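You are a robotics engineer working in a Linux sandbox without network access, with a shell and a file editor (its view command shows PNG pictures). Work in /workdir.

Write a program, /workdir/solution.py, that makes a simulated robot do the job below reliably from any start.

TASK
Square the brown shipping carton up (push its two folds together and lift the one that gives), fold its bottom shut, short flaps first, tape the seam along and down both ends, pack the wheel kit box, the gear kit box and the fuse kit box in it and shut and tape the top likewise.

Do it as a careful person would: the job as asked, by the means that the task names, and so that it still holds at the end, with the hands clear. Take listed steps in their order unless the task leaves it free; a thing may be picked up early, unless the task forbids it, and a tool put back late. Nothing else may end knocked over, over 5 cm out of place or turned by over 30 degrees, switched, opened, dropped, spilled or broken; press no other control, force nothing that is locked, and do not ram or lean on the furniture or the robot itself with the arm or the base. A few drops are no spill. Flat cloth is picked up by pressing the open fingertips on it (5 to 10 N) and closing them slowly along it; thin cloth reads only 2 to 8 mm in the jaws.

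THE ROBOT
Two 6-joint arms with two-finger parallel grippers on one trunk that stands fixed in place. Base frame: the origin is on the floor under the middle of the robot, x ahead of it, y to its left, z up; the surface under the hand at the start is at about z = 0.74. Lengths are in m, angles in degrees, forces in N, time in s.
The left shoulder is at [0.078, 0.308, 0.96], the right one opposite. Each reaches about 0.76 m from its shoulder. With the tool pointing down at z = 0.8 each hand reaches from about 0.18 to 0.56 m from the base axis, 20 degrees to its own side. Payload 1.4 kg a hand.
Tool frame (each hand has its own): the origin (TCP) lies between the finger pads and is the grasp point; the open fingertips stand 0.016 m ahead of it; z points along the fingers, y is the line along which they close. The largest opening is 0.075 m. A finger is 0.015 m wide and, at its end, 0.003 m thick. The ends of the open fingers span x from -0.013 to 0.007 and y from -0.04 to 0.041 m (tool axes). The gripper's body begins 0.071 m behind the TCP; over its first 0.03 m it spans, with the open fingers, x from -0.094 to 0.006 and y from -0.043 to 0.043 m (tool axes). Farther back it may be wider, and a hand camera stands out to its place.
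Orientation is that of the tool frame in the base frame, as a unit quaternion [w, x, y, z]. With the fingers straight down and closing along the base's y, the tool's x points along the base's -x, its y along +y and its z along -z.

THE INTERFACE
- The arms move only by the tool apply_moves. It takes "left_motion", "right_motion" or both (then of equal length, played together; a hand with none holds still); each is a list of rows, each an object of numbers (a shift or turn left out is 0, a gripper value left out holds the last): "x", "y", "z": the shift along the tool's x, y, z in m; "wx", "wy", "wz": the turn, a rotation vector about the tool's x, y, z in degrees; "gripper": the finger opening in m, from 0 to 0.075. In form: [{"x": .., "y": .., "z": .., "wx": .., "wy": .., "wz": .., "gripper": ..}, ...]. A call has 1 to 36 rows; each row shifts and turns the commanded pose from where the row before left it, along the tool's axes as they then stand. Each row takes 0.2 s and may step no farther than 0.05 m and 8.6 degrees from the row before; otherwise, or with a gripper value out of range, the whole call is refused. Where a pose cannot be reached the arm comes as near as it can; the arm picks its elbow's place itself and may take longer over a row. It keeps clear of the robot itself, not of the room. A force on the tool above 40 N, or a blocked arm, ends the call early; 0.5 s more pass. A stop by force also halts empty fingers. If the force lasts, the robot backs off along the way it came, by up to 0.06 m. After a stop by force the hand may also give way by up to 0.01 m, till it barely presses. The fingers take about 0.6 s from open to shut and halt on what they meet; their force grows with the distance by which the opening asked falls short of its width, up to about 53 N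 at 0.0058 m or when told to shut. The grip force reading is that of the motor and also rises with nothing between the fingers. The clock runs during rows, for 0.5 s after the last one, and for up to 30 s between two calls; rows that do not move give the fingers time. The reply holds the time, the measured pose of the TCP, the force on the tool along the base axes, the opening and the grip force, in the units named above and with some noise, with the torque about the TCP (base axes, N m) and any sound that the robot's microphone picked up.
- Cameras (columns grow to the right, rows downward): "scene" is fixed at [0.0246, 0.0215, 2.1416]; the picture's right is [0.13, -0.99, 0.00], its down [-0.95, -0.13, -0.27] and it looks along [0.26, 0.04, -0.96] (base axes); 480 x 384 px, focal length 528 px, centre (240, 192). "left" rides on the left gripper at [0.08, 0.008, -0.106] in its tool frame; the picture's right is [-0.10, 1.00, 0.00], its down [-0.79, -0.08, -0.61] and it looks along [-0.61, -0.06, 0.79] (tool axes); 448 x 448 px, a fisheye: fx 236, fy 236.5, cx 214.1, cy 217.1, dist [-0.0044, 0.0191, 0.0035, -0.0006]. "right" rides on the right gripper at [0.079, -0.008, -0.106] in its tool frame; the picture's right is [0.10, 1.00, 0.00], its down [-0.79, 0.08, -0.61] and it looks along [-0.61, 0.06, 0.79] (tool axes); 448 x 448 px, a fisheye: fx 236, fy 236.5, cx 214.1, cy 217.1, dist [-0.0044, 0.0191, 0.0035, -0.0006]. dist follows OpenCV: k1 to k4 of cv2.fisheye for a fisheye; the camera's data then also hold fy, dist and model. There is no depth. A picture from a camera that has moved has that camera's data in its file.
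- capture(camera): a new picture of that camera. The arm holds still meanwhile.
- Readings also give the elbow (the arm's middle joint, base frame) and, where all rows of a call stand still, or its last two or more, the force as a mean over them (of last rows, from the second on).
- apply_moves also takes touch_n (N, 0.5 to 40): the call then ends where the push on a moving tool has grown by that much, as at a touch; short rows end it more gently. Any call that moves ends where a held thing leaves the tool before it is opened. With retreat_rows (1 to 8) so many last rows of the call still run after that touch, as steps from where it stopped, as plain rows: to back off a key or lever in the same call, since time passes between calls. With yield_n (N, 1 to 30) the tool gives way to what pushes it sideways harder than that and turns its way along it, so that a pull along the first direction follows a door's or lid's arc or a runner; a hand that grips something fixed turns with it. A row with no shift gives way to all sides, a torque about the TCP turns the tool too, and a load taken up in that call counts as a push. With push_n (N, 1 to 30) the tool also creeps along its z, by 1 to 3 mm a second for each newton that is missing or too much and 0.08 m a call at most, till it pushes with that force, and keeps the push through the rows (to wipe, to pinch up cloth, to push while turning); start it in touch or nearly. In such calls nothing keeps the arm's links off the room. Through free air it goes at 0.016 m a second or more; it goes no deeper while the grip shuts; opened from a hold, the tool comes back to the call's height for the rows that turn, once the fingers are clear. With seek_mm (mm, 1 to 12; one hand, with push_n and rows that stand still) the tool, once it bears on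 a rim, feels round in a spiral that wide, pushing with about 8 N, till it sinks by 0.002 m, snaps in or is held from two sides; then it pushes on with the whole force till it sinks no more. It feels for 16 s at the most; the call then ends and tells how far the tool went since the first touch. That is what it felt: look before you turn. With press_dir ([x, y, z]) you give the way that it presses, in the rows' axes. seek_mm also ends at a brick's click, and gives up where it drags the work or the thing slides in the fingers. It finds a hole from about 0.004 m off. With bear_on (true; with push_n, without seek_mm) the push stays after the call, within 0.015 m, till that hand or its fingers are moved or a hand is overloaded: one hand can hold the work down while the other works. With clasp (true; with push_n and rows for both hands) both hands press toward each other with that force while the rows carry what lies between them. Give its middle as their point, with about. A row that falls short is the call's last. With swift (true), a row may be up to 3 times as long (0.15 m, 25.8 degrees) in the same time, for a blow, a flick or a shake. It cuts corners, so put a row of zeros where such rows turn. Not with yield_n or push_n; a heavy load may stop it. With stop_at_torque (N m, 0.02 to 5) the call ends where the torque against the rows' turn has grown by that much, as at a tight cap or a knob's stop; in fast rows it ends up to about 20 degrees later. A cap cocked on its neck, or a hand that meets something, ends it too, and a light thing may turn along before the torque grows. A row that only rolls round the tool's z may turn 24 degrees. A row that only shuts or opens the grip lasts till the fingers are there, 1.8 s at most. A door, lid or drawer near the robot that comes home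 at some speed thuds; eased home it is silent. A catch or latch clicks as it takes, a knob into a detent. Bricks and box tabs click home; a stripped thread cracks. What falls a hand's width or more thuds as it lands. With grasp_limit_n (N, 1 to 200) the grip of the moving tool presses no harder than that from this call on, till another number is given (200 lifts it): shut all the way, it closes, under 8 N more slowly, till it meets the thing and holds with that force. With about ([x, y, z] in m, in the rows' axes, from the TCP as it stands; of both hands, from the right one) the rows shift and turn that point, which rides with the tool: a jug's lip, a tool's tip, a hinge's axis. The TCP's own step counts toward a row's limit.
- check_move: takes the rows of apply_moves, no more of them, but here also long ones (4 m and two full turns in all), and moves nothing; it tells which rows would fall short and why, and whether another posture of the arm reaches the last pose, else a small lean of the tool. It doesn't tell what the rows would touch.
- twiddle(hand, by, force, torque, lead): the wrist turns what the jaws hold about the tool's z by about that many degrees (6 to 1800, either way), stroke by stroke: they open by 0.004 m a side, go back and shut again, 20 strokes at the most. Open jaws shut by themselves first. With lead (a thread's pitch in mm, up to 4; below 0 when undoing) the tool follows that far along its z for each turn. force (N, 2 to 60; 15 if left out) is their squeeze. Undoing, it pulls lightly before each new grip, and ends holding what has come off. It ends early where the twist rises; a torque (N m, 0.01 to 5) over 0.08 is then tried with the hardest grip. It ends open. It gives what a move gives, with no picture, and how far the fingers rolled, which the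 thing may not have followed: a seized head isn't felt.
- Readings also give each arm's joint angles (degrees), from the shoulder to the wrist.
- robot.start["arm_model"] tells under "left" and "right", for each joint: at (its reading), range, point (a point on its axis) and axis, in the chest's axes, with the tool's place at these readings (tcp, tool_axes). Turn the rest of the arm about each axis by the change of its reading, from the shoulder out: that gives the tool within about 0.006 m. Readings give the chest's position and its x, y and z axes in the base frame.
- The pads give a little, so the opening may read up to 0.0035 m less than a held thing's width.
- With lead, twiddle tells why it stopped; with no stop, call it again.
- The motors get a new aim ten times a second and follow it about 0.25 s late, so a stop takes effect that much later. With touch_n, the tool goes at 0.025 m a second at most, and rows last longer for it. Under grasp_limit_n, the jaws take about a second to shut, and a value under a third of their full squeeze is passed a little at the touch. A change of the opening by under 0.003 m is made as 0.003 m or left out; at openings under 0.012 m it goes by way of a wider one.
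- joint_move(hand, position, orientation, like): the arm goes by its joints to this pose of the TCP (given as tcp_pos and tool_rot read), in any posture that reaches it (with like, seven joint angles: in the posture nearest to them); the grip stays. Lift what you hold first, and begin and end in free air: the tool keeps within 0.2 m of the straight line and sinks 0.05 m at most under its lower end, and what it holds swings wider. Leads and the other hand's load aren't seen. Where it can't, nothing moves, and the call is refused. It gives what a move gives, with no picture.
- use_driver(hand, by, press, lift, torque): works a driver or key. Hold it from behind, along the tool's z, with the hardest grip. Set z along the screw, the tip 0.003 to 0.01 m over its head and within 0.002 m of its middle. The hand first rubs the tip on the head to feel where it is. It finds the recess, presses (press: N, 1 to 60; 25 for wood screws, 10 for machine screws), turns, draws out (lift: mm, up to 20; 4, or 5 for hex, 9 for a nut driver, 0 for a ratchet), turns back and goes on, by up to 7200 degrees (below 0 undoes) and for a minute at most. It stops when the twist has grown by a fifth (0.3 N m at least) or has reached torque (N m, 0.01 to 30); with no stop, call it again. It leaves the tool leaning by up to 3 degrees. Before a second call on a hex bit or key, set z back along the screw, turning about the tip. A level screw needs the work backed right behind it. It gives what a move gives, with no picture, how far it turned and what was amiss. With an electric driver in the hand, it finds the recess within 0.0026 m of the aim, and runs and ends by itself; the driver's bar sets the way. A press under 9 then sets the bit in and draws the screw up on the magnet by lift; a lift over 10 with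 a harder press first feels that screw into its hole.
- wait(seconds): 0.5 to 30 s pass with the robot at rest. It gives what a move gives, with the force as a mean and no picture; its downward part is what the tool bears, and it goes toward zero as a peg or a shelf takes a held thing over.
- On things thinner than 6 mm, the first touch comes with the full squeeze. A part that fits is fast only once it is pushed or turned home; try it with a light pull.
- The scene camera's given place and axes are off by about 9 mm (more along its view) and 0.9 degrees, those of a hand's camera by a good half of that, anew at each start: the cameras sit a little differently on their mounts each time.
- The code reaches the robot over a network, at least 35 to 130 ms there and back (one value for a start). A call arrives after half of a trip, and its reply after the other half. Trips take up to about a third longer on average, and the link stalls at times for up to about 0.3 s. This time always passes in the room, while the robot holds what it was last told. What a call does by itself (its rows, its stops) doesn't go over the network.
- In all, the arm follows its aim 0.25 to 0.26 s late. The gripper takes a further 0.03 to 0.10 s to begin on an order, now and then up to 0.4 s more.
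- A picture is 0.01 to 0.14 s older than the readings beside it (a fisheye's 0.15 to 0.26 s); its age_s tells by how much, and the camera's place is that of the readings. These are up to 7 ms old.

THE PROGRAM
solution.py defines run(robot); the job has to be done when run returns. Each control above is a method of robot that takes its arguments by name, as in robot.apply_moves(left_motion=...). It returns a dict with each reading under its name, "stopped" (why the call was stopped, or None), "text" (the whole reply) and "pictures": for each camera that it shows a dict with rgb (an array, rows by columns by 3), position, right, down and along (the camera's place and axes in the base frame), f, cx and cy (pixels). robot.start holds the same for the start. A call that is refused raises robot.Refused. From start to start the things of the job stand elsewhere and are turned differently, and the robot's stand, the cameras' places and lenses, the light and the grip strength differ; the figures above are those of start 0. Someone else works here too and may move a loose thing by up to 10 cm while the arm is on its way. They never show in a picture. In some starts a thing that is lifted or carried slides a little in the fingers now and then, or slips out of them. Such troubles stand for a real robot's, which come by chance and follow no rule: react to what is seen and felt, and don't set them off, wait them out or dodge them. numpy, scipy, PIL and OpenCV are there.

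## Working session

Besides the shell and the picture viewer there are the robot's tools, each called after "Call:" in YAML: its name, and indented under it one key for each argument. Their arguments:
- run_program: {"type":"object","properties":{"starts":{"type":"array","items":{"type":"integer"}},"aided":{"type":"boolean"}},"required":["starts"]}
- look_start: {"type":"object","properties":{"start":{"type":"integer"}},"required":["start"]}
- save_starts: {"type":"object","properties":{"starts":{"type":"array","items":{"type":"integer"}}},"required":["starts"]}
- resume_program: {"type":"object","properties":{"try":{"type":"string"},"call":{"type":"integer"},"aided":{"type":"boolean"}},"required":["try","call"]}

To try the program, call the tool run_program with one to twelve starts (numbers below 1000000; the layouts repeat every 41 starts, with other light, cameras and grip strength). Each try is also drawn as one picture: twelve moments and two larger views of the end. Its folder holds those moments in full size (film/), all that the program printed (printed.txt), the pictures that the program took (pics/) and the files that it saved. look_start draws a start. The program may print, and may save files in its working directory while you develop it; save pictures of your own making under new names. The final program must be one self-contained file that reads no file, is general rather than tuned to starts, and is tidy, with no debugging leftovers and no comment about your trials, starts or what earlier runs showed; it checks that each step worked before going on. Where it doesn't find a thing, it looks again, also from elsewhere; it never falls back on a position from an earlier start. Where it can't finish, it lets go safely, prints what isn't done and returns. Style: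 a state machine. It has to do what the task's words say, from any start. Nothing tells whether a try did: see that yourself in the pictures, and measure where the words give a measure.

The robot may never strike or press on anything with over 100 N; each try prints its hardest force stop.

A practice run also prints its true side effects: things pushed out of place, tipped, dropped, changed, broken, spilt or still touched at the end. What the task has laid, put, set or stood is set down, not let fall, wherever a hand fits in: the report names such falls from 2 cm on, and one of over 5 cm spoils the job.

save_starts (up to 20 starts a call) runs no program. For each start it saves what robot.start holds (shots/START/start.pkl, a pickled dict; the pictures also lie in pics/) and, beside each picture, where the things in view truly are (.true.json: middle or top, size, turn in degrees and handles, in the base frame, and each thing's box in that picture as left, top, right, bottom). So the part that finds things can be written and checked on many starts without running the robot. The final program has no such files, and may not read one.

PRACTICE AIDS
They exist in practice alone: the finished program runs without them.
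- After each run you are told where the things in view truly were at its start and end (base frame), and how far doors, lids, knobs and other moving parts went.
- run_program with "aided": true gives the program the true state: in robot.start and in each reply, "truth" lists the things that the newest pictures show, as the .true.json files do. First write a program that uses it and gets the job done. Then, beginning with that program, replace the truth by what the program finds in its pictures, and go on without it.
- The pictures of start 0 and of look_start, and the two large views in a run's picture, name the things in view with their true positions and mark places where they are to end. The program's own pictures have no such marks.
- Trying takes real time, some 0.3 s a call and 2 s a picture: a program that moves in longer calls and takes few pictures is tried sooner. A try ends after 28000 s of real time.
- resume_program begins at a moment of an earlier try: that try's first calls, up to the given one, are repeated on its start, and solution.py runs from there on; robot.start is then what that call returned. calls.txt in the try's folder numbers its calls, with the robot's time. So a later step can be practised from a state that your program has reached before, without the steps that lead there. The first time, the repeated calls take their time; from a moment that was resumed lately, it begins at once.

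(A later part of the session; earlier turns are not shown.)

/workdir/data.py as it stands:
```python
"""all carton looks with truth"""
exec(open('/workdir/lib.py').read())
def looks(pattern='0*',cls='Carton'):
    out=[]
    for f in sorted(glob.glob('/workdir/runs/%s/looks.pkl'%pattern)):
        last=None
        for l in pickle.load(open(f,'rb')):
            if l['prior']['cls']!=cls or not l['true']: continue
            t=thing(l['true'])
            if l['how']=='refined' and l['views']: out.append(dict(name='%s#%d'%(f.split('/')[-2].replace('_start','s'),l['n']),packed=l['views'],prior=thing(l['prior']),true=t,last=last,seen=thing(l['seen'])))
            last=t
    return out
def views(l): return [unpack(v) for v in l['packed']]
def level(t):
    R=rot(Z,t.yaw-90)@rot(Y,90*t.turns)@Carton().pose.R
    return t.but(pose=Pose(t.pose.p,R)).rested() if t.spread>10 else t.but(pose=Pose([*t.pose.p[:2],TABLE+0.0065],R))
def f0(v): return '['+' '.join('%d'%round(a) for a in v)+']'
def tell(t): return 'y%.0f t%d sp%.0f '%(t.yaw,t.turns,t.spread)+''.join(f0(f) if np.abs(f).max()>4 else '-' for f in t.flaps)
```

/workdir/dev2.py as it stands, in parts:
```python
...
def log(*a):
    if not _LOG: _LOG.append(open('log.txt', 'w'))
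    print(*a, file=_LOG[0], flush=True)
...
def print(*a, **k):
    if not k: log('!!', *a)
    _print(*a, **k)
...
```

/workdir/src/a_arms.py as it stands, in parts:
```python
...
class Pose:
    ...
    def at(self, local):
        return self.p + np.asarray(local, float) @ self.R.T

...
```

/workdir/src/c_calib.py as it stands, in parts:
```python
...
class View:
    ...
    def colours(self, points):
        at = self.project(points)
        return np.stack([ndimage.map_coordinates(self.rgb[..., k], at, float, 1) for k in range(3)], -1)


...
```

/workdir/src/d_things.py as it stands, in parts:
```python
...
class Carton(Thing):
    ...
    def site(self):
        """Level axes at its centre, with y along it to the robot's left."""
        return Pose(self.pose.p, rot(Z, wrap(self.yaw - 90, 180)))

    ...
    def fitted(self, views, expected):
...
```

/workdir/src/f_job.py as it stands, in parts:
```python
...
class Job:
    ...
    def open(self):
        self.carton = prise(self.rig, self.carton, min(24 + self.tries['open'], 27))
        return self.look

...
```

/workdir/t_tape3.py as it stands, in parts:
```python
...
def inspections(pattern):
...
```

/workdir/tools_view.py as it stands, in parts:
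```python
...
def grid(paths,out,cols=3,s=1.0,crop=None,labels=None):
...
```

```bash
cd /workdir && cat src/f_job.py; cat t_tape3.py; cat insp.py; cat mk.sh sum.sh lg2.sh
```

```text
# ---------------------------------------------------------------- the job

SURVEY = {
    'left': [(16, 41, 49, 66, 58, 82), (22, 16, 136, -15, 45, 77), (-8, 2, 117, 65, 48, 97), (64, 1, 98, 78, 142, 82),
             (69, -29, 108, 72, 130, 59), (47, 14, 123, 21, 131, -51), (41, 29, 93, 69, 91, -89), (-8, 23, 77, 69, 45, -59)],
    'right': [(-31, 0, 146, 9, 54, 84), (39, -23, 120, 71, 141, 40), (-23, 44, 73, 77, 58, 46), (-6, 43, 40, 79, 115, 37),
              (13, 30, 88, 79, 127, -56), (30, 4, 115, 58, 128, -90), (9, 17, 76, 75, 59, -69), (-25, 24, 80, 65, 70, -67)]}
BERTHS = [(0.033, -0.03, 10, 0.022, -3), (-0.033, 0.0, -5, 0.0, 0), (0.033, 0.058, 9, -0.023, 18)]
SIGHT = unit([-0.2, 0, 1])
STANCES = [{'left': (-20, 24), 'right': (20, 24)}, {'left': (10, 33), 'right': (50, 33)}]
LIMITS = dict(survey=3, look=120, decide=200, lay=12, open=8, square=4, tumble=9, fold_short=16, fold_long=16, tape=6,
              inspect=6, put_back=8, pack=24, recover=12)


class Job:
    """The state machine. Each state is a method that returns the next one; `decide` picks it by what was last seen."""

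    def __init__(self, robot):
        self.rig, self.tries = Rig(robot), collections.Counter()
        self.carton, self.gun, self.kits = Carton(), Gun(), kits()
        self.before, self.mat, self.gun_home, self.taped, self.packed = None, None, None, 0, 0

    def run(self):
        state = self.survey
        while state and self.tries[state.__name__] < LIMITS[state.__name__]:
            self.tries[state.__name__] += 1
            try:
                state = state()
            except Trouble as trouble:
                print('%s: %s' % (state.__name__, trouble))
                state = self.recover
        if state:
            self.give_up()

    # ------------------------------------------------------------ seeing

    def viewpoint(self, hand, target, turn, pitch, distance):
        """The tool's pose whose camera shows the target, as nearly at that turn, pitch and distance as the arm can."""
        camera, pitches = self.rig.arms[hand].mount.p, sorted(range(0, 61, 3), key=lambda other: abs(other - pitch))
        for share, farther, pitch in itertools.product((1, 0.7, 0.4, 0), (1, 0.85, 1.2), pitches):
            R = down(azimuth(target - shoulder(hand)) + share * turn, pitch)
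            goal = Pose(target - R @ (camera + farther * distance * SIGHT), R)
            if reachable({hand: goal}, margin=5):
                return goal
        raise Trouble('the %s hand cannot look at %s' % (hand, np.round(target, 2)))

    def views_of(self, target, stance, distance=0.42):
        self.rig.move({hand: self.viewpoint(hand, target, *stance[hand], distance) for hand in stance},
                      grip=dict.fromkeys(stance, 0.075), rest=SETTLE, **TRAVEL)
        views = [self.rig.view(hand) for hand in stance]
        if len(stance) == 2:
            self.rig.regain()
        return views

    def survey(self):
        """Look around with both hands, calibrate the arms by the pictures and find the things in them."""
        rig, views, roll = self.rig, [], 8 * (self.tries['survey'] - 1) * np.eye(6)[5]
        for pair in zip(*SURVEY.values()):
            rig.move({hand: forward(hand, q + roll) for hand, q in zip(HANDS, pair)}, rest=SETTLE, **TRAVEL)
            views += [rig.view(hand) for hand in HANDS]
        errors, share = calibrate(views, {hand: arm.mount for hand, arm in rig.arms.items()})
        for hand, arm in rig.arms.items():
            arm.errors = errors[hand]
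        for view in views:
            view.pose = camera_pose(view.hand, view.q, rig.arms[view.hand].mount, errors[view.hand])
        self.carton, self.gun, *anchors = (thing.found(views) for thing in (self.carton, self.gun, *self.kits))
        rows = [[kit.but(pose=anchor.pose).moved(kit.seat - anchor.seat).snapped(views, 0.016, 6) for kit in self.kits]
                for anchor in anchors]
        self.kits = max(rows, key=lambda row: sum(kit.fit for kit in row))
        if share < 0.3 or min(self.carton.fit, self.gun.fit, np.mean([kit.fit for kit in self.kits])) < Thing.sure / 2:
            return self.survey
        self.mat = np.median([kit.pose.p - kit.seat for kit in self.kits], 0)
        return self.look

    def look(self):
        """Find the carton: as the last step was to leave it, or as it was before that step."""
        views, aim = [], self.carton
        for stance in STANCES:
            views += self.views_of(aim.pose.p, stance)
            seen = self.carton.refined(views)
            if seen.fit < 1.25 * seen.sure:
                seen = best([seen] + [guess.refined(views, 60) for guess in (self.carton, self.before) if guess])
            if seen.fit < seen.sure:
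                seen = best([seen] + [self.carton.moved(side * 0.2 * Y).refined(views, 30) for side in (1, -1)])
            if seen.fit > 1.25 * seen.sure and seen.near(aim, 0.05, 180):
                break
            aim = seen if seen.fit > seen.sure else aim
        if seen.fit < seen.sure:
            raise Trouble('the carton is not to be seen')
        self.carton = self.before = seen.folded(90, slice(self.taped)).rested()
        return self.decide

    def find(self, hand, thing):
        """Look for a kit box or the gun where it should be, then around there and from elsewhere."""
        views, target, thing = [], thing.pose.p, thing.but(screens=self.carton.pose.at(self.carton.panels()))
        for stance, distance in (((0, 8), 0.32), ((25, 25), 0.4), ((-25, 35), 0.42)):
            views += self.views_of(target, {hand: stance}, distance)
            seen = thing.refined(views)
            if seen.fit < 1.5 * seen.sure:
                seen = best([seen, self.settled(thing.found(views)).checked(views)])
            if seen.fit > seen.sure:
                return seen
        raise Trouble('the %s is not to be seen' % thing.name)

    def settled(self, thing):
        """The thing at the height of what it stands on."""
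        if not isinstance(thing, Kit):
            return thing
        padded = self.carton.holds(thing) or (np.abs(thing.pose.p - self.mat)[:2] < (0.14, 0.075)).all()
        return thing.moved((TABLE + 0.008 * padded - thing.pose.p[2]) * Z)

    # ------------------------------------------------------------ deciding

    def place(self, step):
        """Where the carton, a kit or the gun is to be for a step: within reach, and clear of the other things."""
        x, y, _ = self.mat
        near, left, right = max(x - 0.1, 0.39), min(y - 0.22, -0.05), max(y - 0.44, self.gun.pose.p[1] + 0.26, -0.28)
        return np.array({'spin': (x - 0.07, y - 0.35), 'square': (max(x - 0.125, 0.39), y - 0.395),
                         'tumble': (max(x - 0.08, 0.39), left), 'fold': (near, left),
                         'tape': (max(near, 0.44), min(y - 0.225, -0.145)), 'pack': (near, right),
                         'stage': (max(x - 0.155, 0.31), self.carton.pose.p[1] + (0.23, 0.235, 0.28)[self.packed % 3]),
                         'gun': (max(x - 0.07, 0.42), y - 0.64)}[step])

    def astray(self, step, yaw, distance=0.02, turn=5):
        return (np.linalg.norm(self.carton.pose.p[:2] - self.place(step)) > distance
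                or abs(wrap(self.carton.yaw - yaw, 360 if self.carton.spread < 10 else 180)) > turn)

    def decide(self):
        carton = self.carton
        if self.rig.heard['snap']:
            return self.inspect
        if carton.spread < 10:
            return self.lay if self.astray('square', 90) else self.open
        if carton.turns == 0 and abs(carton.spread - 90) > 5:
            return self.square
        if self.gun_home and (self.taped == 2 or carton.turns != (1, 3)[self.taped]):
            return self.put_back
        if self.taped == 2:
            return None
        if carton.turns != (1, 3)[self.taped]:
            return self.tumble
        if self.taped and self.packed < 3:
            return self.pack
        return self.fold_short if min(carton.bends(Y, -Y)) < 70 and max(carton.bends(X, -X)) < 30 else self.fold_long

    # ------------------------------------------------------------ the steps

    def lay(self):
        turn = wrap(90 - self.carton.yaw)
        self.carton = slide(self.rig, self.carton, self.place('spin' if abs(turn) > 40 else 'square'), np.clip(turn, -40, 40))
        return self.look

    def open(self):
        self.carton = prise(self.rig, self.carton, min(24 + self.tries['open'], 27))
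        return self.look

    def square(self):
        self.carton = square(self.rig, self.carton, 135, 6 * self.tries['square'])
        return self.look

    def tumble(self):
        if self.carton.turns == 1 and self.astray('fold', 90, 0.06, 12):
            self.carton = shift(self.rig, self.carton, self.place('fold'), 90)
        else:
            self.carton = tumble(self.rig, self.carton, self.place('tumble'))
        return self.look

    def fold_short(self):
        fresh = [side for side in (-Y, Y) if self.carton.bends(side)[0] < 35]
        if self.astray('fold', 90, 0.04, 10):
            self.carton = shift(self.rig, self.carton, self.place('fold'), 90)
        elif fresh:
            self.carton = crease(self.rig, self.carton, fresh[0], 0.5)
        else:
            self.carton = overfold(self.rig, self.carton, 8)
        return self.look

    def fold_long(self):
        fresh = [side for side in (-X, X) if self.carton.bends(side)[0] < 38]
        if self.astray('tape', 128, 0.02, 4.5):
            self.carton = shift(self.rig, self.carton, self.place('tape'), 127)
        elif fresh:
            self.carton = crease(self.rig, self.carton, fresh[0], 4)
        else:
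            return self.tape
        return self.look

    def take_gun(self, grasp):
        self.gun = take(self.rig, 'right', self.gun, grasp)
        self.gun_home = self.gun_home or self.gun

    def move_gun(self, after):
        grasp = turning_grasp(self.gun, after)
        self.take_gun(grasp)
        self.rig.move(*({'right': carried(at, grasp, 0.012)} for at in (self.gun, after)), step=0.015, turn=4)
        self.gun = put(self.rig, after, after.rise, 0.058)

    def tape(self):
        """Lay the gun ready if need be, hold the long flaps shut with the left hand and tape with the right one."""
        rig, wall = self.rig, self.mat[1] - 0.885
        self.carton = hold_shut(rig, self.carton)
        self.gun = self.find('right', self.gun)
        if not handy(self.gun, wall, 3):
            self.move_gun(handy_place(self.gun, self.place('gun'), wall))
            self.gun = self.find('right', self.gun)
        self.take_gun(TAPING_GRASP)
        low, high = carried(self.gun, TAPING_GRASP, 0.07), eased('right', carried(self.gun.moved(0.03 * Y), TAPING_GRASP, 0.2))
        rig.move({'right': low}, {'right': high}, step=0.02)
        tape(rig, self.carton)
        rig.move({'right': high}, arc=True, step=0.04, turn=6)
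        rig.move({'right': low}, step=0.02)
        put(rig, self.gun, self.gun.rise, 0.058)
        return self.inspect

    def inspect(self):
        """The seam counts as taped if it stays shut and the tape was heard to be cut. Tape that hardly shows is doubled."""
        self.carton = self.carton.sealed(self.taped + 1)
        self.look()
        views = (self.views_of(self.carton.site.at((0, 0.06, 0.05)), {'left': (0, 33)}, 0.36)
                 + self.views_of(self.carton.site.at((0, -0.112, 0.03)), {'right': (75, 20)}, 0.3))
        shut = min(self.carton.bends(X, -X)) > 70
        faint = (self.carton.tape_contrast(views) < 0.055).any() and self.tries['inspect'] < 2
        if shut and self.rig.heard['snap'] and not faint:
            self.taped, self.tries['inspect'] = self.taped + 1, 0
        self.carton = self.carton.sealed(self.taped)
        self.rig.heard.clear()
        return self.decide

    def put_back(self):
        self.gun = self.find('right', self.gun)
        if self.gun.near(self.gun_home, 0.02, 10):
            self.gun_home = None
            return self.look
        self.move_gun(self.gun_home)
        return self.put_back

    def pack(self):
        """Bring the next kit box a step nearer to its berth. One that was lost over the carton may lie in it unseen."""
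        if self.astray('pack', 90, 0.03, 8):
            self.carton = shift(self.rig, self.carton, self.place('pack'), 90)
            return self.look
        kit, berth = self.kits[self.packed], BERTHS[self.packed]

        def in_reach():
            return self.carton.holds(kit) or (kit.pose.p[1] > self.place('stage')[1] - 0.016 and
                                              reachable({'right': carried(kit.headed(90), grasp_of(kit, *berth[3:]), 0.015)}))

        hand = 'right' if in_reach() else 'left'
        self.rig.move({other: PARK[other] for other in HANDS if other != hand}, **TRAVEL)
        try:
            kit = self.find(hand, kit)
        except Trouble:
            if not self.carton.holds(kit):
                raise
        self.kits[self.packed] = kit
        if not self.carton.holds(kit):
            if in_reach() != (hand == 'right'):
                return self.pack
            if hand == 'left':
                self.kits[self.packed] = hand_over(self.rig, kit, self.carton, self.place('stage'))
                return self.pack
            kit = self.kits[self.packed] = stow(self.rig, kit, self.carton, berth)
        self.look()
        self.packed += self.carton.holds(kit)
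        return self.decide

    # ------------------------------------------------------------ when something goes wrong

    def recover(self):
        """Draw the hands back. What one of them still holds goes back; what it has lost is sought below it."""
        rig = self.rig
        if rig.held and rig.empty():
            (hand, thing, grasp), rig.held = rig.held, None
            lost = self.settled(thing.moved(((rig.pose(hand) @ grasp.inverse()).p - thing.pose.p) * [1, 1, 0]))
            if isinstance(thing, Kit):
                self.kits[self.packed] = lost
            else:
                self.gun = lost
        withdraw(rig)
        if rig.held:
            hand, thing, grasp = rig.held
            rig.move(raised({hand: rig.goal(hand)}, max(1.0 - rig.goal(hand).p[2], 0)))
            rig.move({hand: eased(hand, carried(thing, grasp, 0.2))}, arc=True, step=0.04, turn=6)
            put(rig, thing, thing.rise)
        return self.survey if self.mat is None else self.look

    def give_up(self):
        with contextlib.suppress(Trouble):
            self.recover()
        steps = ['squaring the carton up', 'shutting and taping its bottom', *('packing the ' + kit.name for kit in self.kits),
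                 'shutting and taping its top']
        done = (self.carton.turns > 0) + self.taped + self.packed
        print('Not done: ' + ', '.join(steps[done:] + ['putting the tape gun back'] * bool(self.gun_home)))


def run(robot):
    Job(robot).run()
import sys,glob,pickle,json
exec(open('/workdir/data.py').read())
for _f in ('e_skills','f_job'): exec(open('/workdir/src/%s.py'%_f).read())
s=open('dev2.py').read(); exec(s[s.index('def thaw'):s.index('def traced')])
def inspections(pattern):
    for d in sorted(glob.glob('runs/%s'%pattern)):
        if not os.path.exists(d+'/log.txt'): continue
        P=[p for p in sorted(glob.glob(d+'/pics/*.png'),key=lambda p:int(p.split('/')[-1].split('_')[0])) if not p.split('/')[-1].startswith('000')]
        T=[int(l.split()[0]) for l in open(d+'/calls.txt') if 'capture' in l]
        L=[l for l in open(d+'/log.txt') if l.startswith('==')]
        for a,b in zip(L,L[1:]):
            if not a.startswith('== inspect'): continue
            n=int(re.search(r'#(\d+)',b)[1])
            if not os.path.exists(d+'/ck_%d.pkl'%n): continue
            job=thaw(pickle.load(open(d+'/ck_%d.pkl'%n,'rb'))['job']); V=[]
            off=len(P)-len(T)
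            for i in [i for i,c in enumerate(T) if c<=n][-2:]:
                p=P[i+off]; j=json.load(open(p[:-3]+'json')); hand=p.split('_')[-1][:-4]; arm=job.rig.arms[hand]
                pic=dict(j,rgb=cv2.imread(p)[...,::-1].copy()); v=View(pic,hand,arm.joints(picture_pose(pic)@arm.mount.inverse())); v.pose=camera_pose(hand,v.q,arm.mount,arm.errors); V.append(v)
            yield '%s#%d'%(d[5:].replace('_start','s'),n),job.carton,V
if __name__=='__main__':
    ims=[];lab=[]
    for name,c,V in inspections(sys.argv[1]):
        row=[]
        for v,side in zip(V,(1,-1)):
            cc=c.fitted([v],c)
            s=np.arange(-0.05,0.0601,0.001)[::-1]; x=np.arange(-0.085,0.0851,0.001)
            pts=np.stack(np.broadcast_arrays(x[None],side*0.113,s[:,None]),-1)
            row.append(v.colours(cc.site.at(pts))[...,::-1].clip(0,255).astype(np.uint8))
            if side==-1: name+=' %.2f'%(unit(v.pose.p-cc.site.at((0,-0.113,0.03)))@cc.site.R@-Y)
        ims.append(cv2.resize(np.hstack(row),None,fx=1.15,fy=1.15)); lab.append(name)
    grid(ims,'v/a.png',4,labels=lab)
"""the last two inspect pictures of each inspect of runs"""
import sys,glob,re,json
from tools_view import grid
out=[];lab=[]
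for d in sorted(glob.glob('runs/%s*'%sys.argv[1])):
    P=sorted(glob.glob(d+'/pics/*.png'),key=lambda p:int(p.split('/')[-1].split('_')[0]))
    T=[(float(l.split()[1]),int(l.split()[0])) for l in open(d+'/calls.txt') if 'capture' in l]
    L=[l for l in open(d+'/log.txt') if l.startswith('==')]
    P=[p for p in P if not p.split('/')[-1].startswith('000')]
    for a,b in zip(L,L[1:]):
        if a.startswith('== inspect'):
            n=int(re.search(r'#(\d+)',b)[1]); k=[i for i,(t,c) in enumerate(T) if c<=n][-2:]
            out+=[P[i] for i in k]; lab+=[d[-6:]+' %d'%n]*2
grid(out,'v/a.png',4,s=float(sys.argv[2]) if len(sys.argv)>2 else 1.3,crop=(110,0,370,220),labels=lab)
#!/bin/bash
# mk.sh "dict(opts)" [ck.pkl] [patch.py]  -> dev solution.py
(cat src/?_*.py dev2.py; echo "OPT = ${1:-{\}}"; if [ -n "$2" ]; then echo "CHECKPOINT = '$(base64 -w0 $2)'"; else echo "CHECKPOINT = None"; fi; [ -n "$3" ] && cat $3) > solution.py
python3 -c "exec(open('solution.py').read())"; date
#!/bin/bash
# sum.sh RUN : state sequence, tape checks and remarks
for d in runs/$1_*; do echo "## $d"; grep -E '^==' $d/log.txt | awk '{printf "%s ", $2}' | sed 's/fold_short/fs/g;s/fold_long/fl/g;s/put_back/pb/g;s/tumble/tu/g;s/inspect/in/g;s/pack/pk/g;s/recover/REC/g'; echo; grep -E 'tape \[|>>|!!' $d/log.txt | grep -Ev '>> #[0-9]+ r*(rip|snap)$' | cut -c1-200; done
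#!/bin/bash
# lg2.sh regex [run] : short log plus the call lines that match
d=${2:-$(./last.sh)}; awk -v r="$1" '!/^  \. /||$0~r' $d/log.txt | sed 's/^ *\. //;s/^ *//' | cut -c1-170
```

```bash
cd /workdir && export OMP_NUM_THREADS=1 && timeout 500 python3 t_tape3.py '06[48]*' ; cat dev2.py | head -120
```

```text
# ---------------------------------------------------------------- development only
import pickle, base64, time, traceback, sys, types
_LOG = []
def log(*a):
    if not _LOG: _LOG.append(open('log.txt', 'w'))
    print(*a, file=_LOG[0], flush=True)
def f3(v): return '[' + ' '.join('%.3f' % a for a in v) + ']'
def f0(v): return '[' + ' '.join('%d' % round(a) for a in v) + ']'
D = types.SimpleNamespace(truth={}, job=None, looks=[], gauge=Pose([0, 0, -0.004], np.eye(3)), state='', true=None)
class Counted:
    def __init__(s, robot, n=0):
        s.robot, s.n, s.start, s.Refused = robot, n, robot.start, robot.Refused
    def __getattr__(s, name):
        f = getattr(s.robot, name)
        def call(**k):
            s.n += 1
            r = f(**k)
            if name == 'capture': D.truth.update({t['name']: t for t in r.get('truth') or []})
            else:
                D.truth = {}
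                extra = [l for l in r['text'].split('\n') if l and not l.startswith(('stops so far', 'time', 'left_', 'right_', 'chest', 'left joints', 'right joints'))]
                if extra: log('   >> #%d' % s.n, ' | '.join(extra)[:200].replace('heard: ', '').replace('rip, ', 'r'))
            return r
        return call
def caller():
    f = sys._getframe(2)
    while f.f_code.co_name in ('move', 'send', '_send'): f = f.f_back
    return '%s:%d' % (f.f_code.co_name, f.f_lineno - f.f_code.co_firstlineno)
_send0 = Rig.send
def _send(g, orders, options):
    try: _send0(g, orders, options)
    finally:
        for h in orders:
            P, G = g.pose(h), orders[h][-1].goal
            log('  . #%d %s %s p%s e%s er%s F%s ff%s g%.0f' % (g.robot.n, caller(), h[0], f3(P.at(TIP)), f0((P.at(TIP) - G.at(TIP)) * 1000), f0(rotvec(P.R @ G.R.T)), f0(g.reading[h + '_force']), f0(G.wrench[:3]), 1000 * g.width(h)))
    if re.match(OPT.get('peek', '$'), caller()): peek(caller())
    if re.match(OPT.get('roller', '$'), caller()): roller(g, caller())
    if g.held and re.match(OPT.get('inhand', '$'), caller()): inhand(g, caller())
Rig.send = _send
NAMES = ('left', 'back', 'right', 'front')
def true_carton(prior):
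    T = {k.replace('brown shipping carton', '').strip(): t for k, t in D.truth.items() if 'carton' in k}
    c = prior.but(flaps=prior.flaps.copy()); known = np.zeros((2, 4), bool)
    for w, n in enumerate(NAMES):
        if n + ' wall' in T: c.spread = 180 - T[n + ' wall']['now'] if n == 'back' else T[n + ' wall']['now']
        for e, m in enumerate(('bottom', 'top')):
            if '%s %s flap' % (n, m) in T: c.flaps[e, w] = T['%s %s flap' % (n, m)]['now']; known[e, w] = True
    A, B = [], []
    for w, n in enumerate(NAMES):
        t = T.get('' if n == 'front' else n + ' wall')
        if t: A.append(c.wall(w).mean(0)); B.append(t['centre'])
        for e, m in enumerate(('bottom', 'top')):
            t = T.get('%s %s flap' % (n, m))
            if t: A += [c.flap(e, w).mean(0), c.flap(e, w)[:2].mean(0)]; B += [t['centre'], t['pivot']]
    if len(A) < 4: return None
    A, B = np.array(A), D.gauge.at(np.array(B)); R = Rotation.align_vectors(B - B.mean(0), A - A.mean(0))[0].as_matrix()
    return c.but(pose=Pose(B.mean(0) - R @ A.mean(0), R), known=known)
def true_thing(thing):
    if isinstance(thing, Carton): return true_carton(thing)
    t = D.truth.get('red tape gun' if isinstance(thing, Gun) else thing.name)
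    if not t: return None
    p = np.array(t['centre']) - (0 if isinstance(thing, Gun) else thing.size[2] / 2) * Z
    return thing.but(pose=D.gauge @ Pose(p, rot(Z, t['yaw'])), tilt=t['tilt'])
def tell(t):
    if t is None: return 'None'
    s = '%s y%.0f' % (f3(t.pose.p), t.yaw)
    if isinstance(t, Carton):
        tilt = math.degrees(math.acos(min(1, np.abs(t.pose.R[2]).max())))
        s += ' t%d%s sp%.0f ' % (t.turns, '+%.0f' % tilt if tilt > 1.5 else '', t.spread) + ''.join(f0(f) if np.abs(f).max() > 2.5 else '-' for f in t.flaps)
    return s + (' tilt%d' % t.tilt if getattr(t, 'tilt', 0) else '')
def peek(tag):
    D.job.rig.robot.capture(camera='scene'); t = true_carton(D.true or D.job.carton); D.true = t or D.true
    log('   peek', tag, tell(t))
def inhand(g, tag):
    hand, thing, grasp = g.held; v = g.view(hand); t = D.truth.get('red tape gun' if isinstance(thing, Gun) else thing.name); P = g.pose(hand) @ grasp.inverse()
    D.looks.append(dict(state=D.state, n=g.robot.n, how='inhand', views=[pack_view(v)], prior=dump(thing.but(pose=P)), seen=None, true=None, truth=t))
    if t: log('   inhand', tag, f0(1000 * (P.local(D.gauge.at(t['centre'])) - (0 if isinstance(thing, Gun) else thing.size[2] / 2) * Z)), 'tilt %d/%d' % (t['tilt'], math.degrees(math.acos(np.clip(P.R[2, 2], -1, 1)))))
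def roller(g, tag):
    from scipy.optimize import least_squares
    g.robot.capture(camera='scene'); t = D.truth.get('red tape gun'); c = true_carton(D.true or D.job.carton); D.true = c or D.true
    if not t or not c: return log('   roller', tag, 'unseen')
    site = D.job.carton.site; P = g.pose('right') @ getattr(D, 'grasp', TAPING_GRASP).inverse(); R = lambda v: rot(Z, v[0]) @ rot(site.R[:, 1], v[1]) @ P.R
    v = least_squares(lambda v: [math.degrees(math.acos(R(v)[2, 2])) - t['tilt'], np.hypot(*R(v)[:2, 0]) * wrap(azimuth(R(v)[:, 0]) - t['yaw'] - azimuth(D.gauge.R[:, 0])), 0.1 * v[0]], [0.1, 0.1]).x
    T = Pose(D.gauge.at(t['centre']), R(v)); cs = c.site
    log('   roller', tag, 'true', f0(1000 * cs.local(T.at(Gun.ROLLER))), 'est', f0(1000 * site.local(P.at(Gun.ROLLER))), 'axis', f0(np.degrees(T.R[:, 2] @ cs.R)[1:]), 'car', f0(1000 * site.local(cs.p)), '%.0f' % wrap(c.yaw - D.job.carton.yaw, 180))
_gs = grasp_seen
def grasp_seen(rig):
    D.grasp = _gs(rig); log('   slip', f0(1000 * (rig.held[2].p - D.grasp.p))); return D.grasp
def pack_view(v):
    return dict(png=cv2.imencode('.png', v.rgb)[1].tobytes(), hand=v.hand, q=v.q, p=v.pose.p, R=v.pose.R, focal=v.focal, centre=v.centre, lens=v.lens)
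def dump(t): return t and dict(vars(t), pose=(t.pose.p, t.pose.R), cls=type(t).__name__)
def watch(cls, name):
    plain = getattr(cls, name)
    def method(self, views, *a, **k):
        if getattr(D, 'busy', 0): return plain(self, views, *a, **k)
        D.busy = 1; t0 = time.time()
        try: seen = plain(self, views, *a, **k)
        finally: D.busy = 0
        true = true_thing((D.true or self) if cls is Carton else self)
        if cls is Carton and true: D.true = true
        if cls is Carton and true and true.turns == 3 and D.state == 'pack':
            K = {k.name[0]: f0(1000 * true.site.local(t.pose.p)) for k in D.job.kits for t in [true_thing(k)] if t and true.holds(t)}
            if K: log('  inside', K)
        D.looks.append(dict(state=D.state, n=D.job.rig.robot.n, how=name, views=[pack_view(v) for v in views] if name != 'found' or cls is Carton or D.state != 'survey' else None, prior=dump(self), seen=dump(seen), true=dump(true)))
        err = ''
        if true and seen:
            err = ' e%s %.0f' % (f0(1000 * (seen.pose.p - true.pose.p)[:2]), wrap(seen.yaw - true.yaw, 180))
            if cls is Carton and true.spread > 10: err += ' s%.0f f%s' % (seen.spread - true.spread, f0((seen.flaps - true.flaps)[true.turns // 2]))
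        log('  %s %s %s%s fit%.2f' % (name[0], getattr(self, 'name', cls.__name__)[:3], tell(true) if true else '?' + tell(seen), err, seen.fit if seen else 0))
        if true and name == 'refined' and cls.__name__ in OPT.get('truth', '') and (cls is not Carton or true.spread > 10):
            if cls is Carton:
                R = rot(Z, true.yaw - 90) @ rot(Y, 90 * true.turns) @ Carton().pose.R
                return true.but(pose=Pose(true.pose.p, R)).rested()
            return true
        return seen
    setattr(cls, name, method)
for _c in (Carton, Gun, Kit):
    for _n in ('found', 'refined', 'checked'): watch(_c, _n)
_tc = Carton.tape_contrast
```

View /workdir/v/a.png

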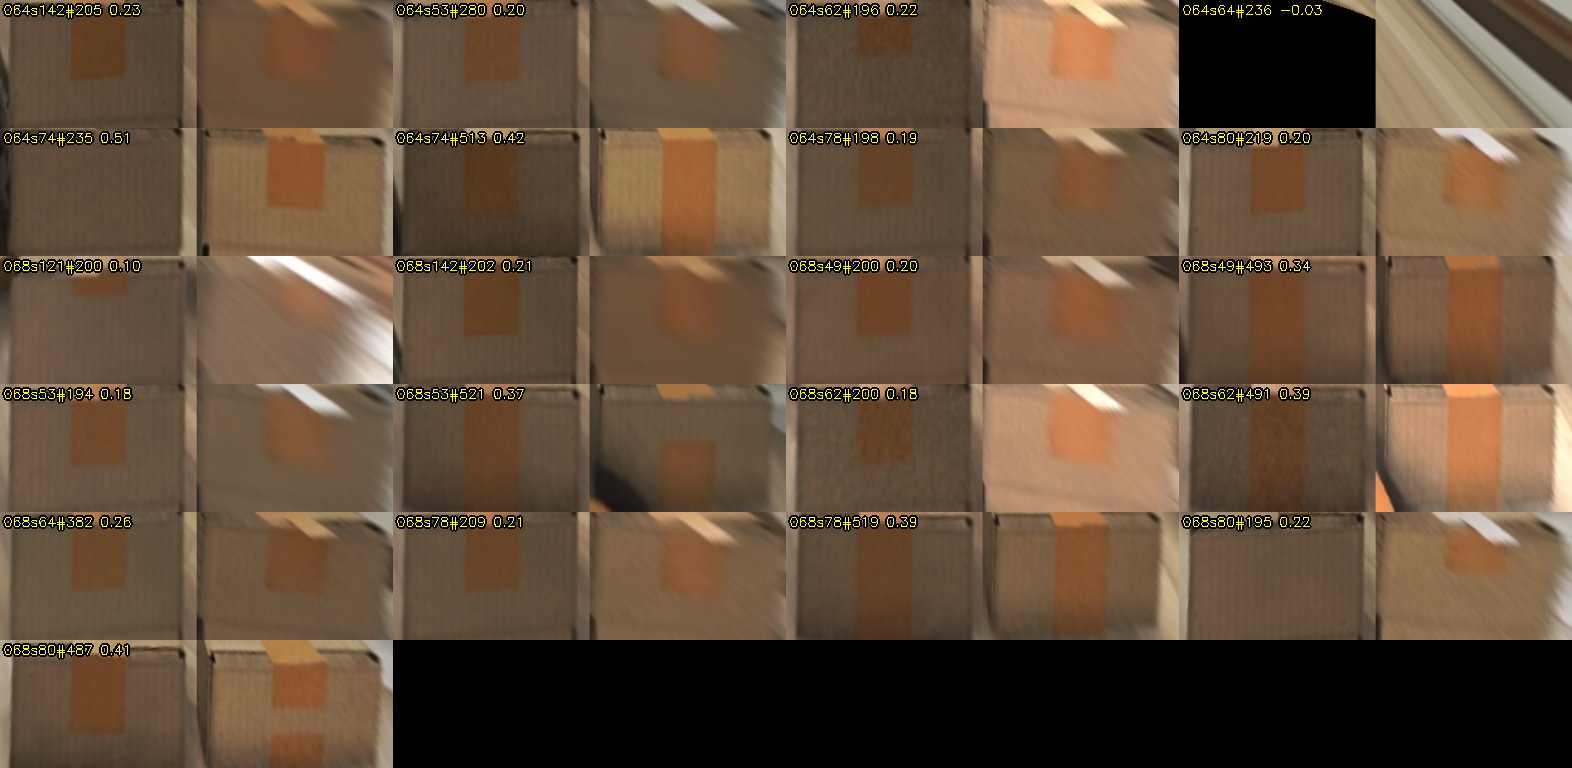

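```bash
cd /workdir && export OMP_NUM_THREADS=1 && cat > t_tape4.py <<'E'
exec(open('t_tape3.py').read().split("if __name__")[0])
ims=[];lab=[]
for name,c,V in inspections(sys.argv[1]):
    s=name.ljust(12); row=[]
    for v,side in zip(V,(1,-1)):
        cc=c.fitted([v],c)
        z=np.array([0.042,0.036,0.03,0.024,0.018,0.012]); x=np.array([-0.01,0,0.01,-0.055,-0.045,0.05,0.06])
        pts=cc.site.at(np.stack(np.broadcast_arrays(x[None],side*0.113,z[:,None]),-1))
        col=np.log(v.colours(pts)+5); t=col[...,0]-col[...,2]
        s+=' |'+' '.join('%3d'%(100*a) for a in np.median(t[:,:3],1)-np.median(t[:,3:],1))
        y=side*np.array([0.02,0.05,0.08,0.1])
        pts=cc.site.at(np.stack(np.broadcast_arrays(x[None],y[:,None],0.054),-1))
        col=np.log(v.colours(pts)+5); d=np.median(col[:,:3],1)-np.median(col[:,3:],1)
        s+=' /'+' '.join('%3d'%(100*a) for a in np.linalg.norm(d,axis=1))
        yy=np.arange(-0.12,0.1201,0.001); xx=np.arange(-0.085,0.0851,0.001)
        row.append(v.colours(cc.site.at(np.stack(np.broadcast_arrays(xx[::-1,None],-yy[None],0.054),-1)))[...,::-1].clip(0,255).astype(np.uint8))
    print(s); ims.append(cv2.resize(np.hstack(row),None,fx=.8,fy=.8)); lab.append(name)
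grid(ims,'v/a.png',4,labels=lab)
E
timeout 550 python3 t_tape4.py '06[48]*'
```

```text
064s142#205  | 52  50  52  52  51  49 / 44  19  12  22 | 29  31  30  29  30  31 / 31  45  42  29
064s53#280   | 51  47  44  42  46  45 / 25  17  13  18 | 28  32  35  32  33  33 / 35  41  18  35
064s62#196   | 51  42  44  45  38  16 / 96  88  60  42 | 36  39  37  37  36  38 / 30  45  37  18
064s64#236   |  0   0   0   0   0   0 / 36  16   5 300 |-33 -33 -29 -25 -21  -5 / 16  13  75  57
064s74#235   |  0   0   0   0   1   1 /  4   9   2   3 | 52  50  48  47  48  50 /  8  35  47  54
064s74#513   | 46  48  47  47  47  46 / 82  72  59  38 | 46  45  43  44  45  42 / 53  35  19  43
064s78#198   | 40  42  40  39  41  41 / 70  51  19  14 | 24  30  30  31  33  32 / 37  47  35  11
064s80#219   | 53  51  49  47  47  49 / 50  47  29  13 | 20  32  38  34  36  33 / 50  40  11  43
068s121#200  | 42  51  43  10   0   0 /  9  19  17  15 |  1  18  21  34  34  29 / 48  36  21  62
068s142#202  | 50  52  48  52  50  53 / 36  15  15  22 | 27  28  28  26  29  29 / 33  48  41  26
068s49#200   | 50  48  49  49  47  46 / 99  89  57  34 | 26  35  36  33  33  33 / 36  44  32  10
068s49#493   | 47  46  42  42  44  44 /103  91  65  32 | 43  44  42  38  39  39 / 46   9  33  49
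068s53#194   | 48  46  46  44  47  46 / 38  27  13  15 | 31  34  35  34  32  33 / 35  40  10  51
068s53#521   | 47  44  45  44  42  42 / 50  34  17  13 |  2   0   1   1   2  12 / 57  12  32  43
068s62#200   | 40  45  42  42  46  37 / 81  76  52  37 | 35  38  36  34  36  35 / 37  43  30   8
068s62#491   | 39  40  44  40  37  35 / 95  87  65  41 | 43  40  41  41  39  39 / 58  33  20  41
068s64#382   | 42  41  41  42  40  40 / 16  11  25  32 | 40  41  38  35  35  34 / 41  49  47  27
068s78#209   | 42  41  42  42  39  40 / 42  30  14  17 | 23  29  29  28  28  34 / 34  45  38  16
068s78#519   | 37  38  38  39  37  38 / 71  54  25  15 | 42  38  37  38  38  38 / 89  49  17  37
068s80#195   |  0  -1   0   0   0  -1 / 57  52  34   9 | 22  37  39  33  36  28 / 44  50  25  23
068s80#487   | 50  49  48  48  46  46 / 53  49  39  22 | 35  49  45  46  41  42 / 64  33  25  47
```

View /workdir/v/a.png

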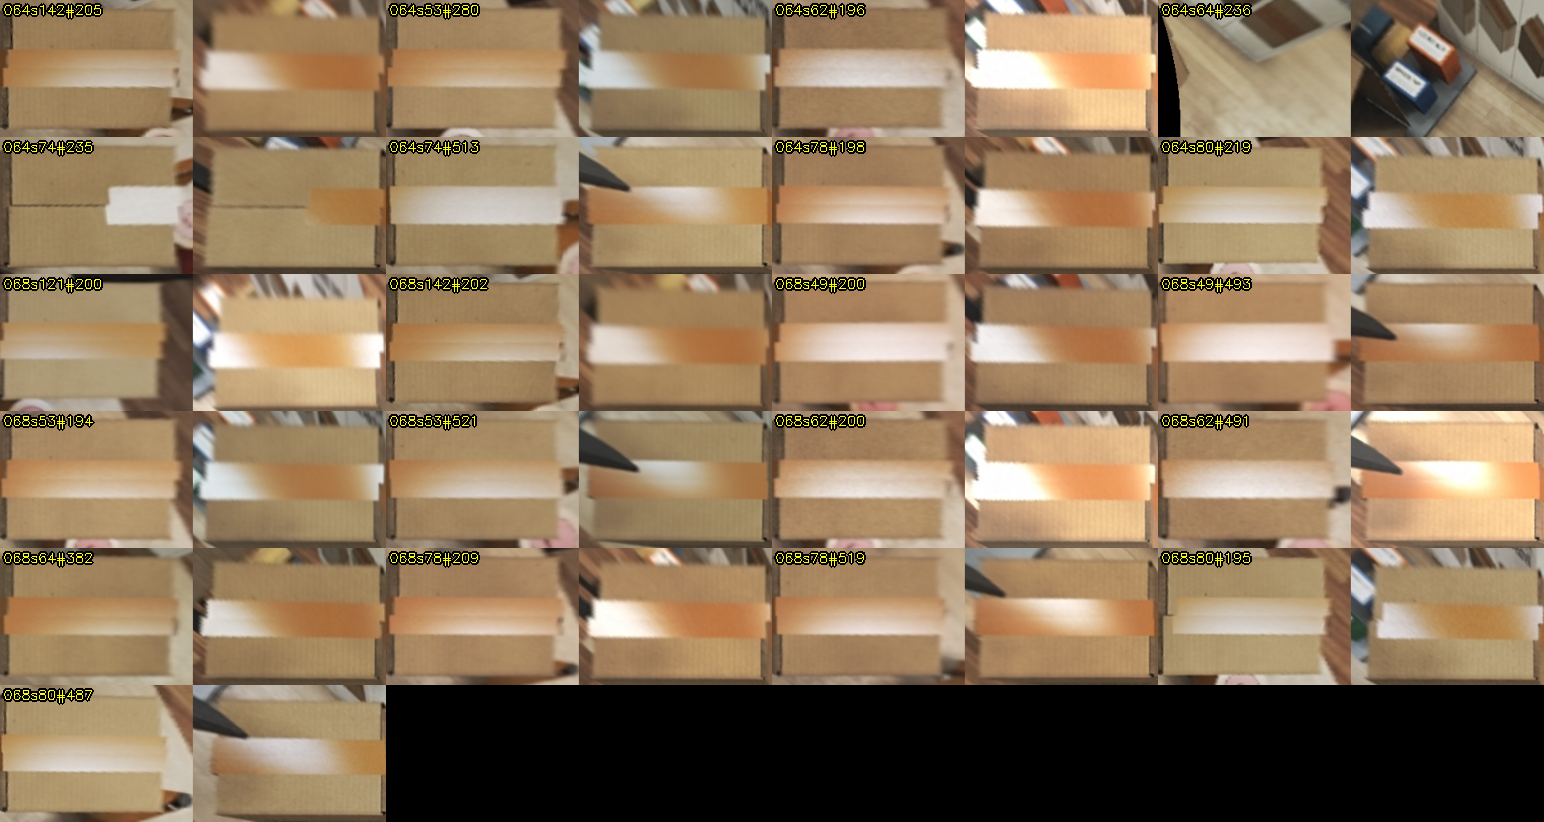

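```bash
cd /workdir && for d in 064_start74 064_start53 064_start80 068_start64 068_start53; do echo "## $d"; grep -E '^== (tape|inspect|recover)|>>|!!|tape \[' runs/$d/log.txt | cut -c1-130; done; sed -n 120,200p dev2.py
```

```text
## 064_start74
== tape #149 t345
!! tape: the tape has not taken on the end wall
== recover #176 t407
== tape #194 t452
   >> #208 rrrip
   >> #209 snap, rsnap
== inspect #225 t553
  tape [0.315 0.315 0.315 0.313] {'rip': 4, 'snap': 2}
== tape #461 t1076
   >> #488 rrip
   >> #489 rrrip
   >> #493 rrrrip
   >> #494 rrrip
   >> #495 snap, rip
   >> #499 snap
== inspect #506 t1199
  tape [0.279 0.279 0.270 0.304] {'rip': 13, 'snap': 2}
## 064_start53
   >> #44 stopped in row 36 (right hand): the arm was blocked (hand on something outside); the commanded pose is now the measured 
!! open: stopped in row 36 (right hand): the arm was blocked (hand on something outside); the commanded pose is now the measured o
== recover #44 t114
   >> #60 stopped in row 18 (right hand): the arm was blocked (hand on something outside); the commanded pose is now the measured 
!! open: stopped in row 18 (right hand): the arm was blocked (hand on something outside); the commanded pose is now the measured o
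== recover #60 t149
== tape #169 t393
   >> #196 rrrip
   >> #197 rrip
   >> #201 rrrrrip
   >> #202 rrrip
   >> #206 snap
   >> #213 thud | stopped in row 1 (right hand): the held thing left the tool; the commanded pose is now the measured one
!! tape: stopped in row 1 (right hand): the held thing left the tool; the commanded pose is now the measured one
== recover #213 t514
== tape #225 t544
   >> #252 rrip
   >> #253 rrrip
   >> #257 rrrrip
   >> #258 rrrip
   >> #262 snap
== inspect #273 t669
  tape [0.172 0.172 0.079 nan] {'rip': 12, 'snap': 1}
!! pack: the fingers missed the wheel kit box
== recover #339 t835
!! pack: the fingers missed the wheel kit box
== recover #352 t869
!! pack: the fingers missed the wheel kit box
== recover #365 t903
!! pack: the fingers missed the wheel kit box
== recover #378 t936
!! pack: the fingers missed the wheel kit box
== recover #391 t971
!! pack: the fingers missed the wheel kit box
== recover #404 t1005
!! pack: the fingers missed the gear kit box
== recover #449 t1108
!! pack: the fingers missed the gear kit box
== recover #462 t1142
!! pack: the fingers missed the gear kit box
== recover #475 t1176
!! pack: the fingers missed the gear kit box
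== recover #488 t1210
!! Not done: packing the gear kit box, packing the fuse kit box, shutting and taping its top
## 064_start80
== tape #160 t353
   >> #187 rrrip
   >> #188 rrip
   >> #192 rrrrrrip
   >> #193 rrrip
   >> #197 snap
== inspect #208 t479
  tape [0.148 0.148 0.103 nan] {'rip': 14, 'snap': 1}
== recover #514 t1277
!! Not done: shutting and taping its top
## 068_start64
== tape #151 t356
!! tape: the tape has not taken on the end wall
== recover #181 t419
== tape #195 t450
!! tape: the tape has not taken on the end wall
== recover #211 t494
== tape #232 t544
!! tape: the tape has not taken on the end wall
== recover #248 t588
== tape #262 t617
!! tape: the tape has not taken on the end wall
== recover #278 t661
== tape #292 t691
!! tape: the tape has not taken on the end wall
== recover #308 t746
== tape #322 t775
   >> #352 rrip
   >> #353 rrrip
   >> #357 rrrrrip
   >> #358 rrrip
   >> #362 snap
== inspect #374 t901
  tape [0.202 0.202 0.080 nan] {'rip': 13, 'snap': 1}
!! pack: the wheel kit box is no longer where it was
== recover #464 t1151
   >> #635 right hand out of reach, approached as far as the arm can: row 1 (row 1: the arm would meet the other arm; short by 0.0
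!! fold_long: an arm fell short
== recover #635 t1520
!! recover: it found no way there; nothing moved
== recover #637 t1522
!! recover: it found no way there; nothing moved
== recover #641 t1528
   >> #659 left hand out of reach, approached as far as the arm can: row 3 (row 3: the arm would meet the other arm; short by 0.00
!! fold_long: an arm fell short
== recover #659 t1567
== recover #666 t1576
!! Not done: shutting and taping its top
## 068_start53
== tape #135 t315
   >> #165 rrip
   >> #166 rrrip
   >> #170 rrrrip
   >> #171 rrrip
   >> #175 snap
== inspect #187 t444
  tape [0.180 0.180 0.073 nan] {'rip': 12, 'snap': 1}
== tape #430 t970
!! tape: the tape has not taken on the end wall
== recover #460 t1036
== tape #480 t1084
   >> #496 rsnap, rip
   >> #497 snap, rrip
   >> #501 rrrrrip
   >> #502 rrrsnap, rip
   >> #506 snap
== inspect #514 t1186
  tape [0.167 0.167 0.107 0.084] {'rip': 13, 'snap': 4}
_tc = Carton.tape_contrast
def _tape_contrast(c, views):
    out = _tc(c, views); log('  tape', f3(out), dict(D.job.rig.heard)); return out
Carton.tape_contrast = _tape_contrast
_print = print
def print(*a, **k):
    if not k: log('!!', *a)
    _print(*a, **k)
_view0 = Rig.view
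def _view(g, hand):
    v = _view0(g, hand)
    if D.state == 'survey': D.early = {**getattr(D, 'early', {}), **D.truth}; D.truth = dict(D.early)
    return v
Rig.view = _view
def gauge(job):
    P = [(t.pose.p, s.pose.p) for s in job.kits + [job.carton] * 3 for t in [true_thing(s)] if t and np.linalg.norm(t.pose.p - s.pose.p) < 0.04]
    if len(P) < 4: return
    A, B = (np.array(P)[:, k, :2] @ [1, 1j] for k in (0, 1)); w = np.angle(np.vdot(A - A.mean(), B - B.mean())); t = B.mean() - np.exp(1j * w) * A.mean()
    D.gauge = Pose([t.real, t.imag, -0.004], rot(Z, math.degrees(w))); log('  gauge %s %.1f' % (f3(D.gauge.p), math.degrees(w)))
def freeze(o):
    if isinstance(o, Pose): return ('#P', o.p, o.R, o.wrench)
    if isinstance(o, Order): return ('#O', [freeze(x) for x in o])
    if isinstance(o, (Thing, Arm, Rig, Job)): return ('#C', type(o).__name__, {k: freeze(v) for k, v in vars(o).items() if k not in ('robot', 'views')})
    if type(o) is dict: return {k: freeze(v) for k, v in o.items() if k not in ('pictures', 'truth')}
    if type(o) in (list, tuple): return [freeze(x) for x in o]
    return o
def thaw(o):
    if type(o) is tuple and o and type(o[0]) is str:
        if o[0] == '#P': return Pose(*o[1:])
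        if o[0] == '#O': return Order(*thaw(o[1]))
        if o[0] == '#C':
            c = globals()[o[1]]; x = c.__new__(c); vars(x).update(thaw(o[2])); return x
    if type(o) is dict: return {k: thaw(v) for k, v in o.items()}
    if type(o) is list: return [thaw(x) for x in o]
    return o
def traced(name, f):
    @functools.wraps(f)
    def state(job):
        D.state = name; n = job.rig.robot.n
        if name not in ('look', 'decide'): log('== %s #%d t%.0f' % (name, n, job.rig.reading['time']))
        if name != 'survey' and n != getattr(D, 'saved', 0):
            D.saved = n
            pickle.dump(dict(job=freeze(job), n=n, state=name, gauge=freeze(D.gauge), true=freeze(D.true)), open('ck_%d.pkl' % n, 'wb'))
        if eval(OPT.get('stop', '0'), globals(), dict(job=job, state=name)): return None
        out = f(job)
        if name == 'survey': gauge(job)
        return out
    return state
def run(robot):
    if CHECKPOINT:
        ck = pickle.loads(base64.b64decode(CHECKPOINT)); init = Rig.__init__; Rig.__init__ = lambda g, r: None; job = Job(robot); Rig.__init__ = init; vars(job).update(vars(thaw(ck['job'])))
        job.rig.robot = Counted(robot, ck['n']); D.gauge, D.true = thaw(ck['gauge']), thaw(ck['true']); Job.survey = functools.wraps(Job.survey)(lambda j: getattr(j, ck['state'])); job.tries['survey'] = 0; job.tries[ck['state']] -= 1
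    else: job = Job(Counted(robot))
    D.job = job
    for name in STATES:
        if hasattr(Job, name) and not (CHECKPOINT and name == 'survey'): setattr(Job, name, traced(name, getattr(Job, name)))
    try: job.run()
    except Exception: log('!!', [(x.name, x.lineno) for x in traceback.extract_tb(sys.exc_info()[2])][2:], repr(sys.exc_info()[1])[:200])
    log('== end #%d t%.0f' % (job.rig.robot.n, job.rig.reading['time']))
    pickle.dump(D.looks, open('looks.pkl', 'wb'))
STATES = 'survey look decide lay open square tumble pack fold_short fold_long tape inspect put_back recover give_up'.split()
```

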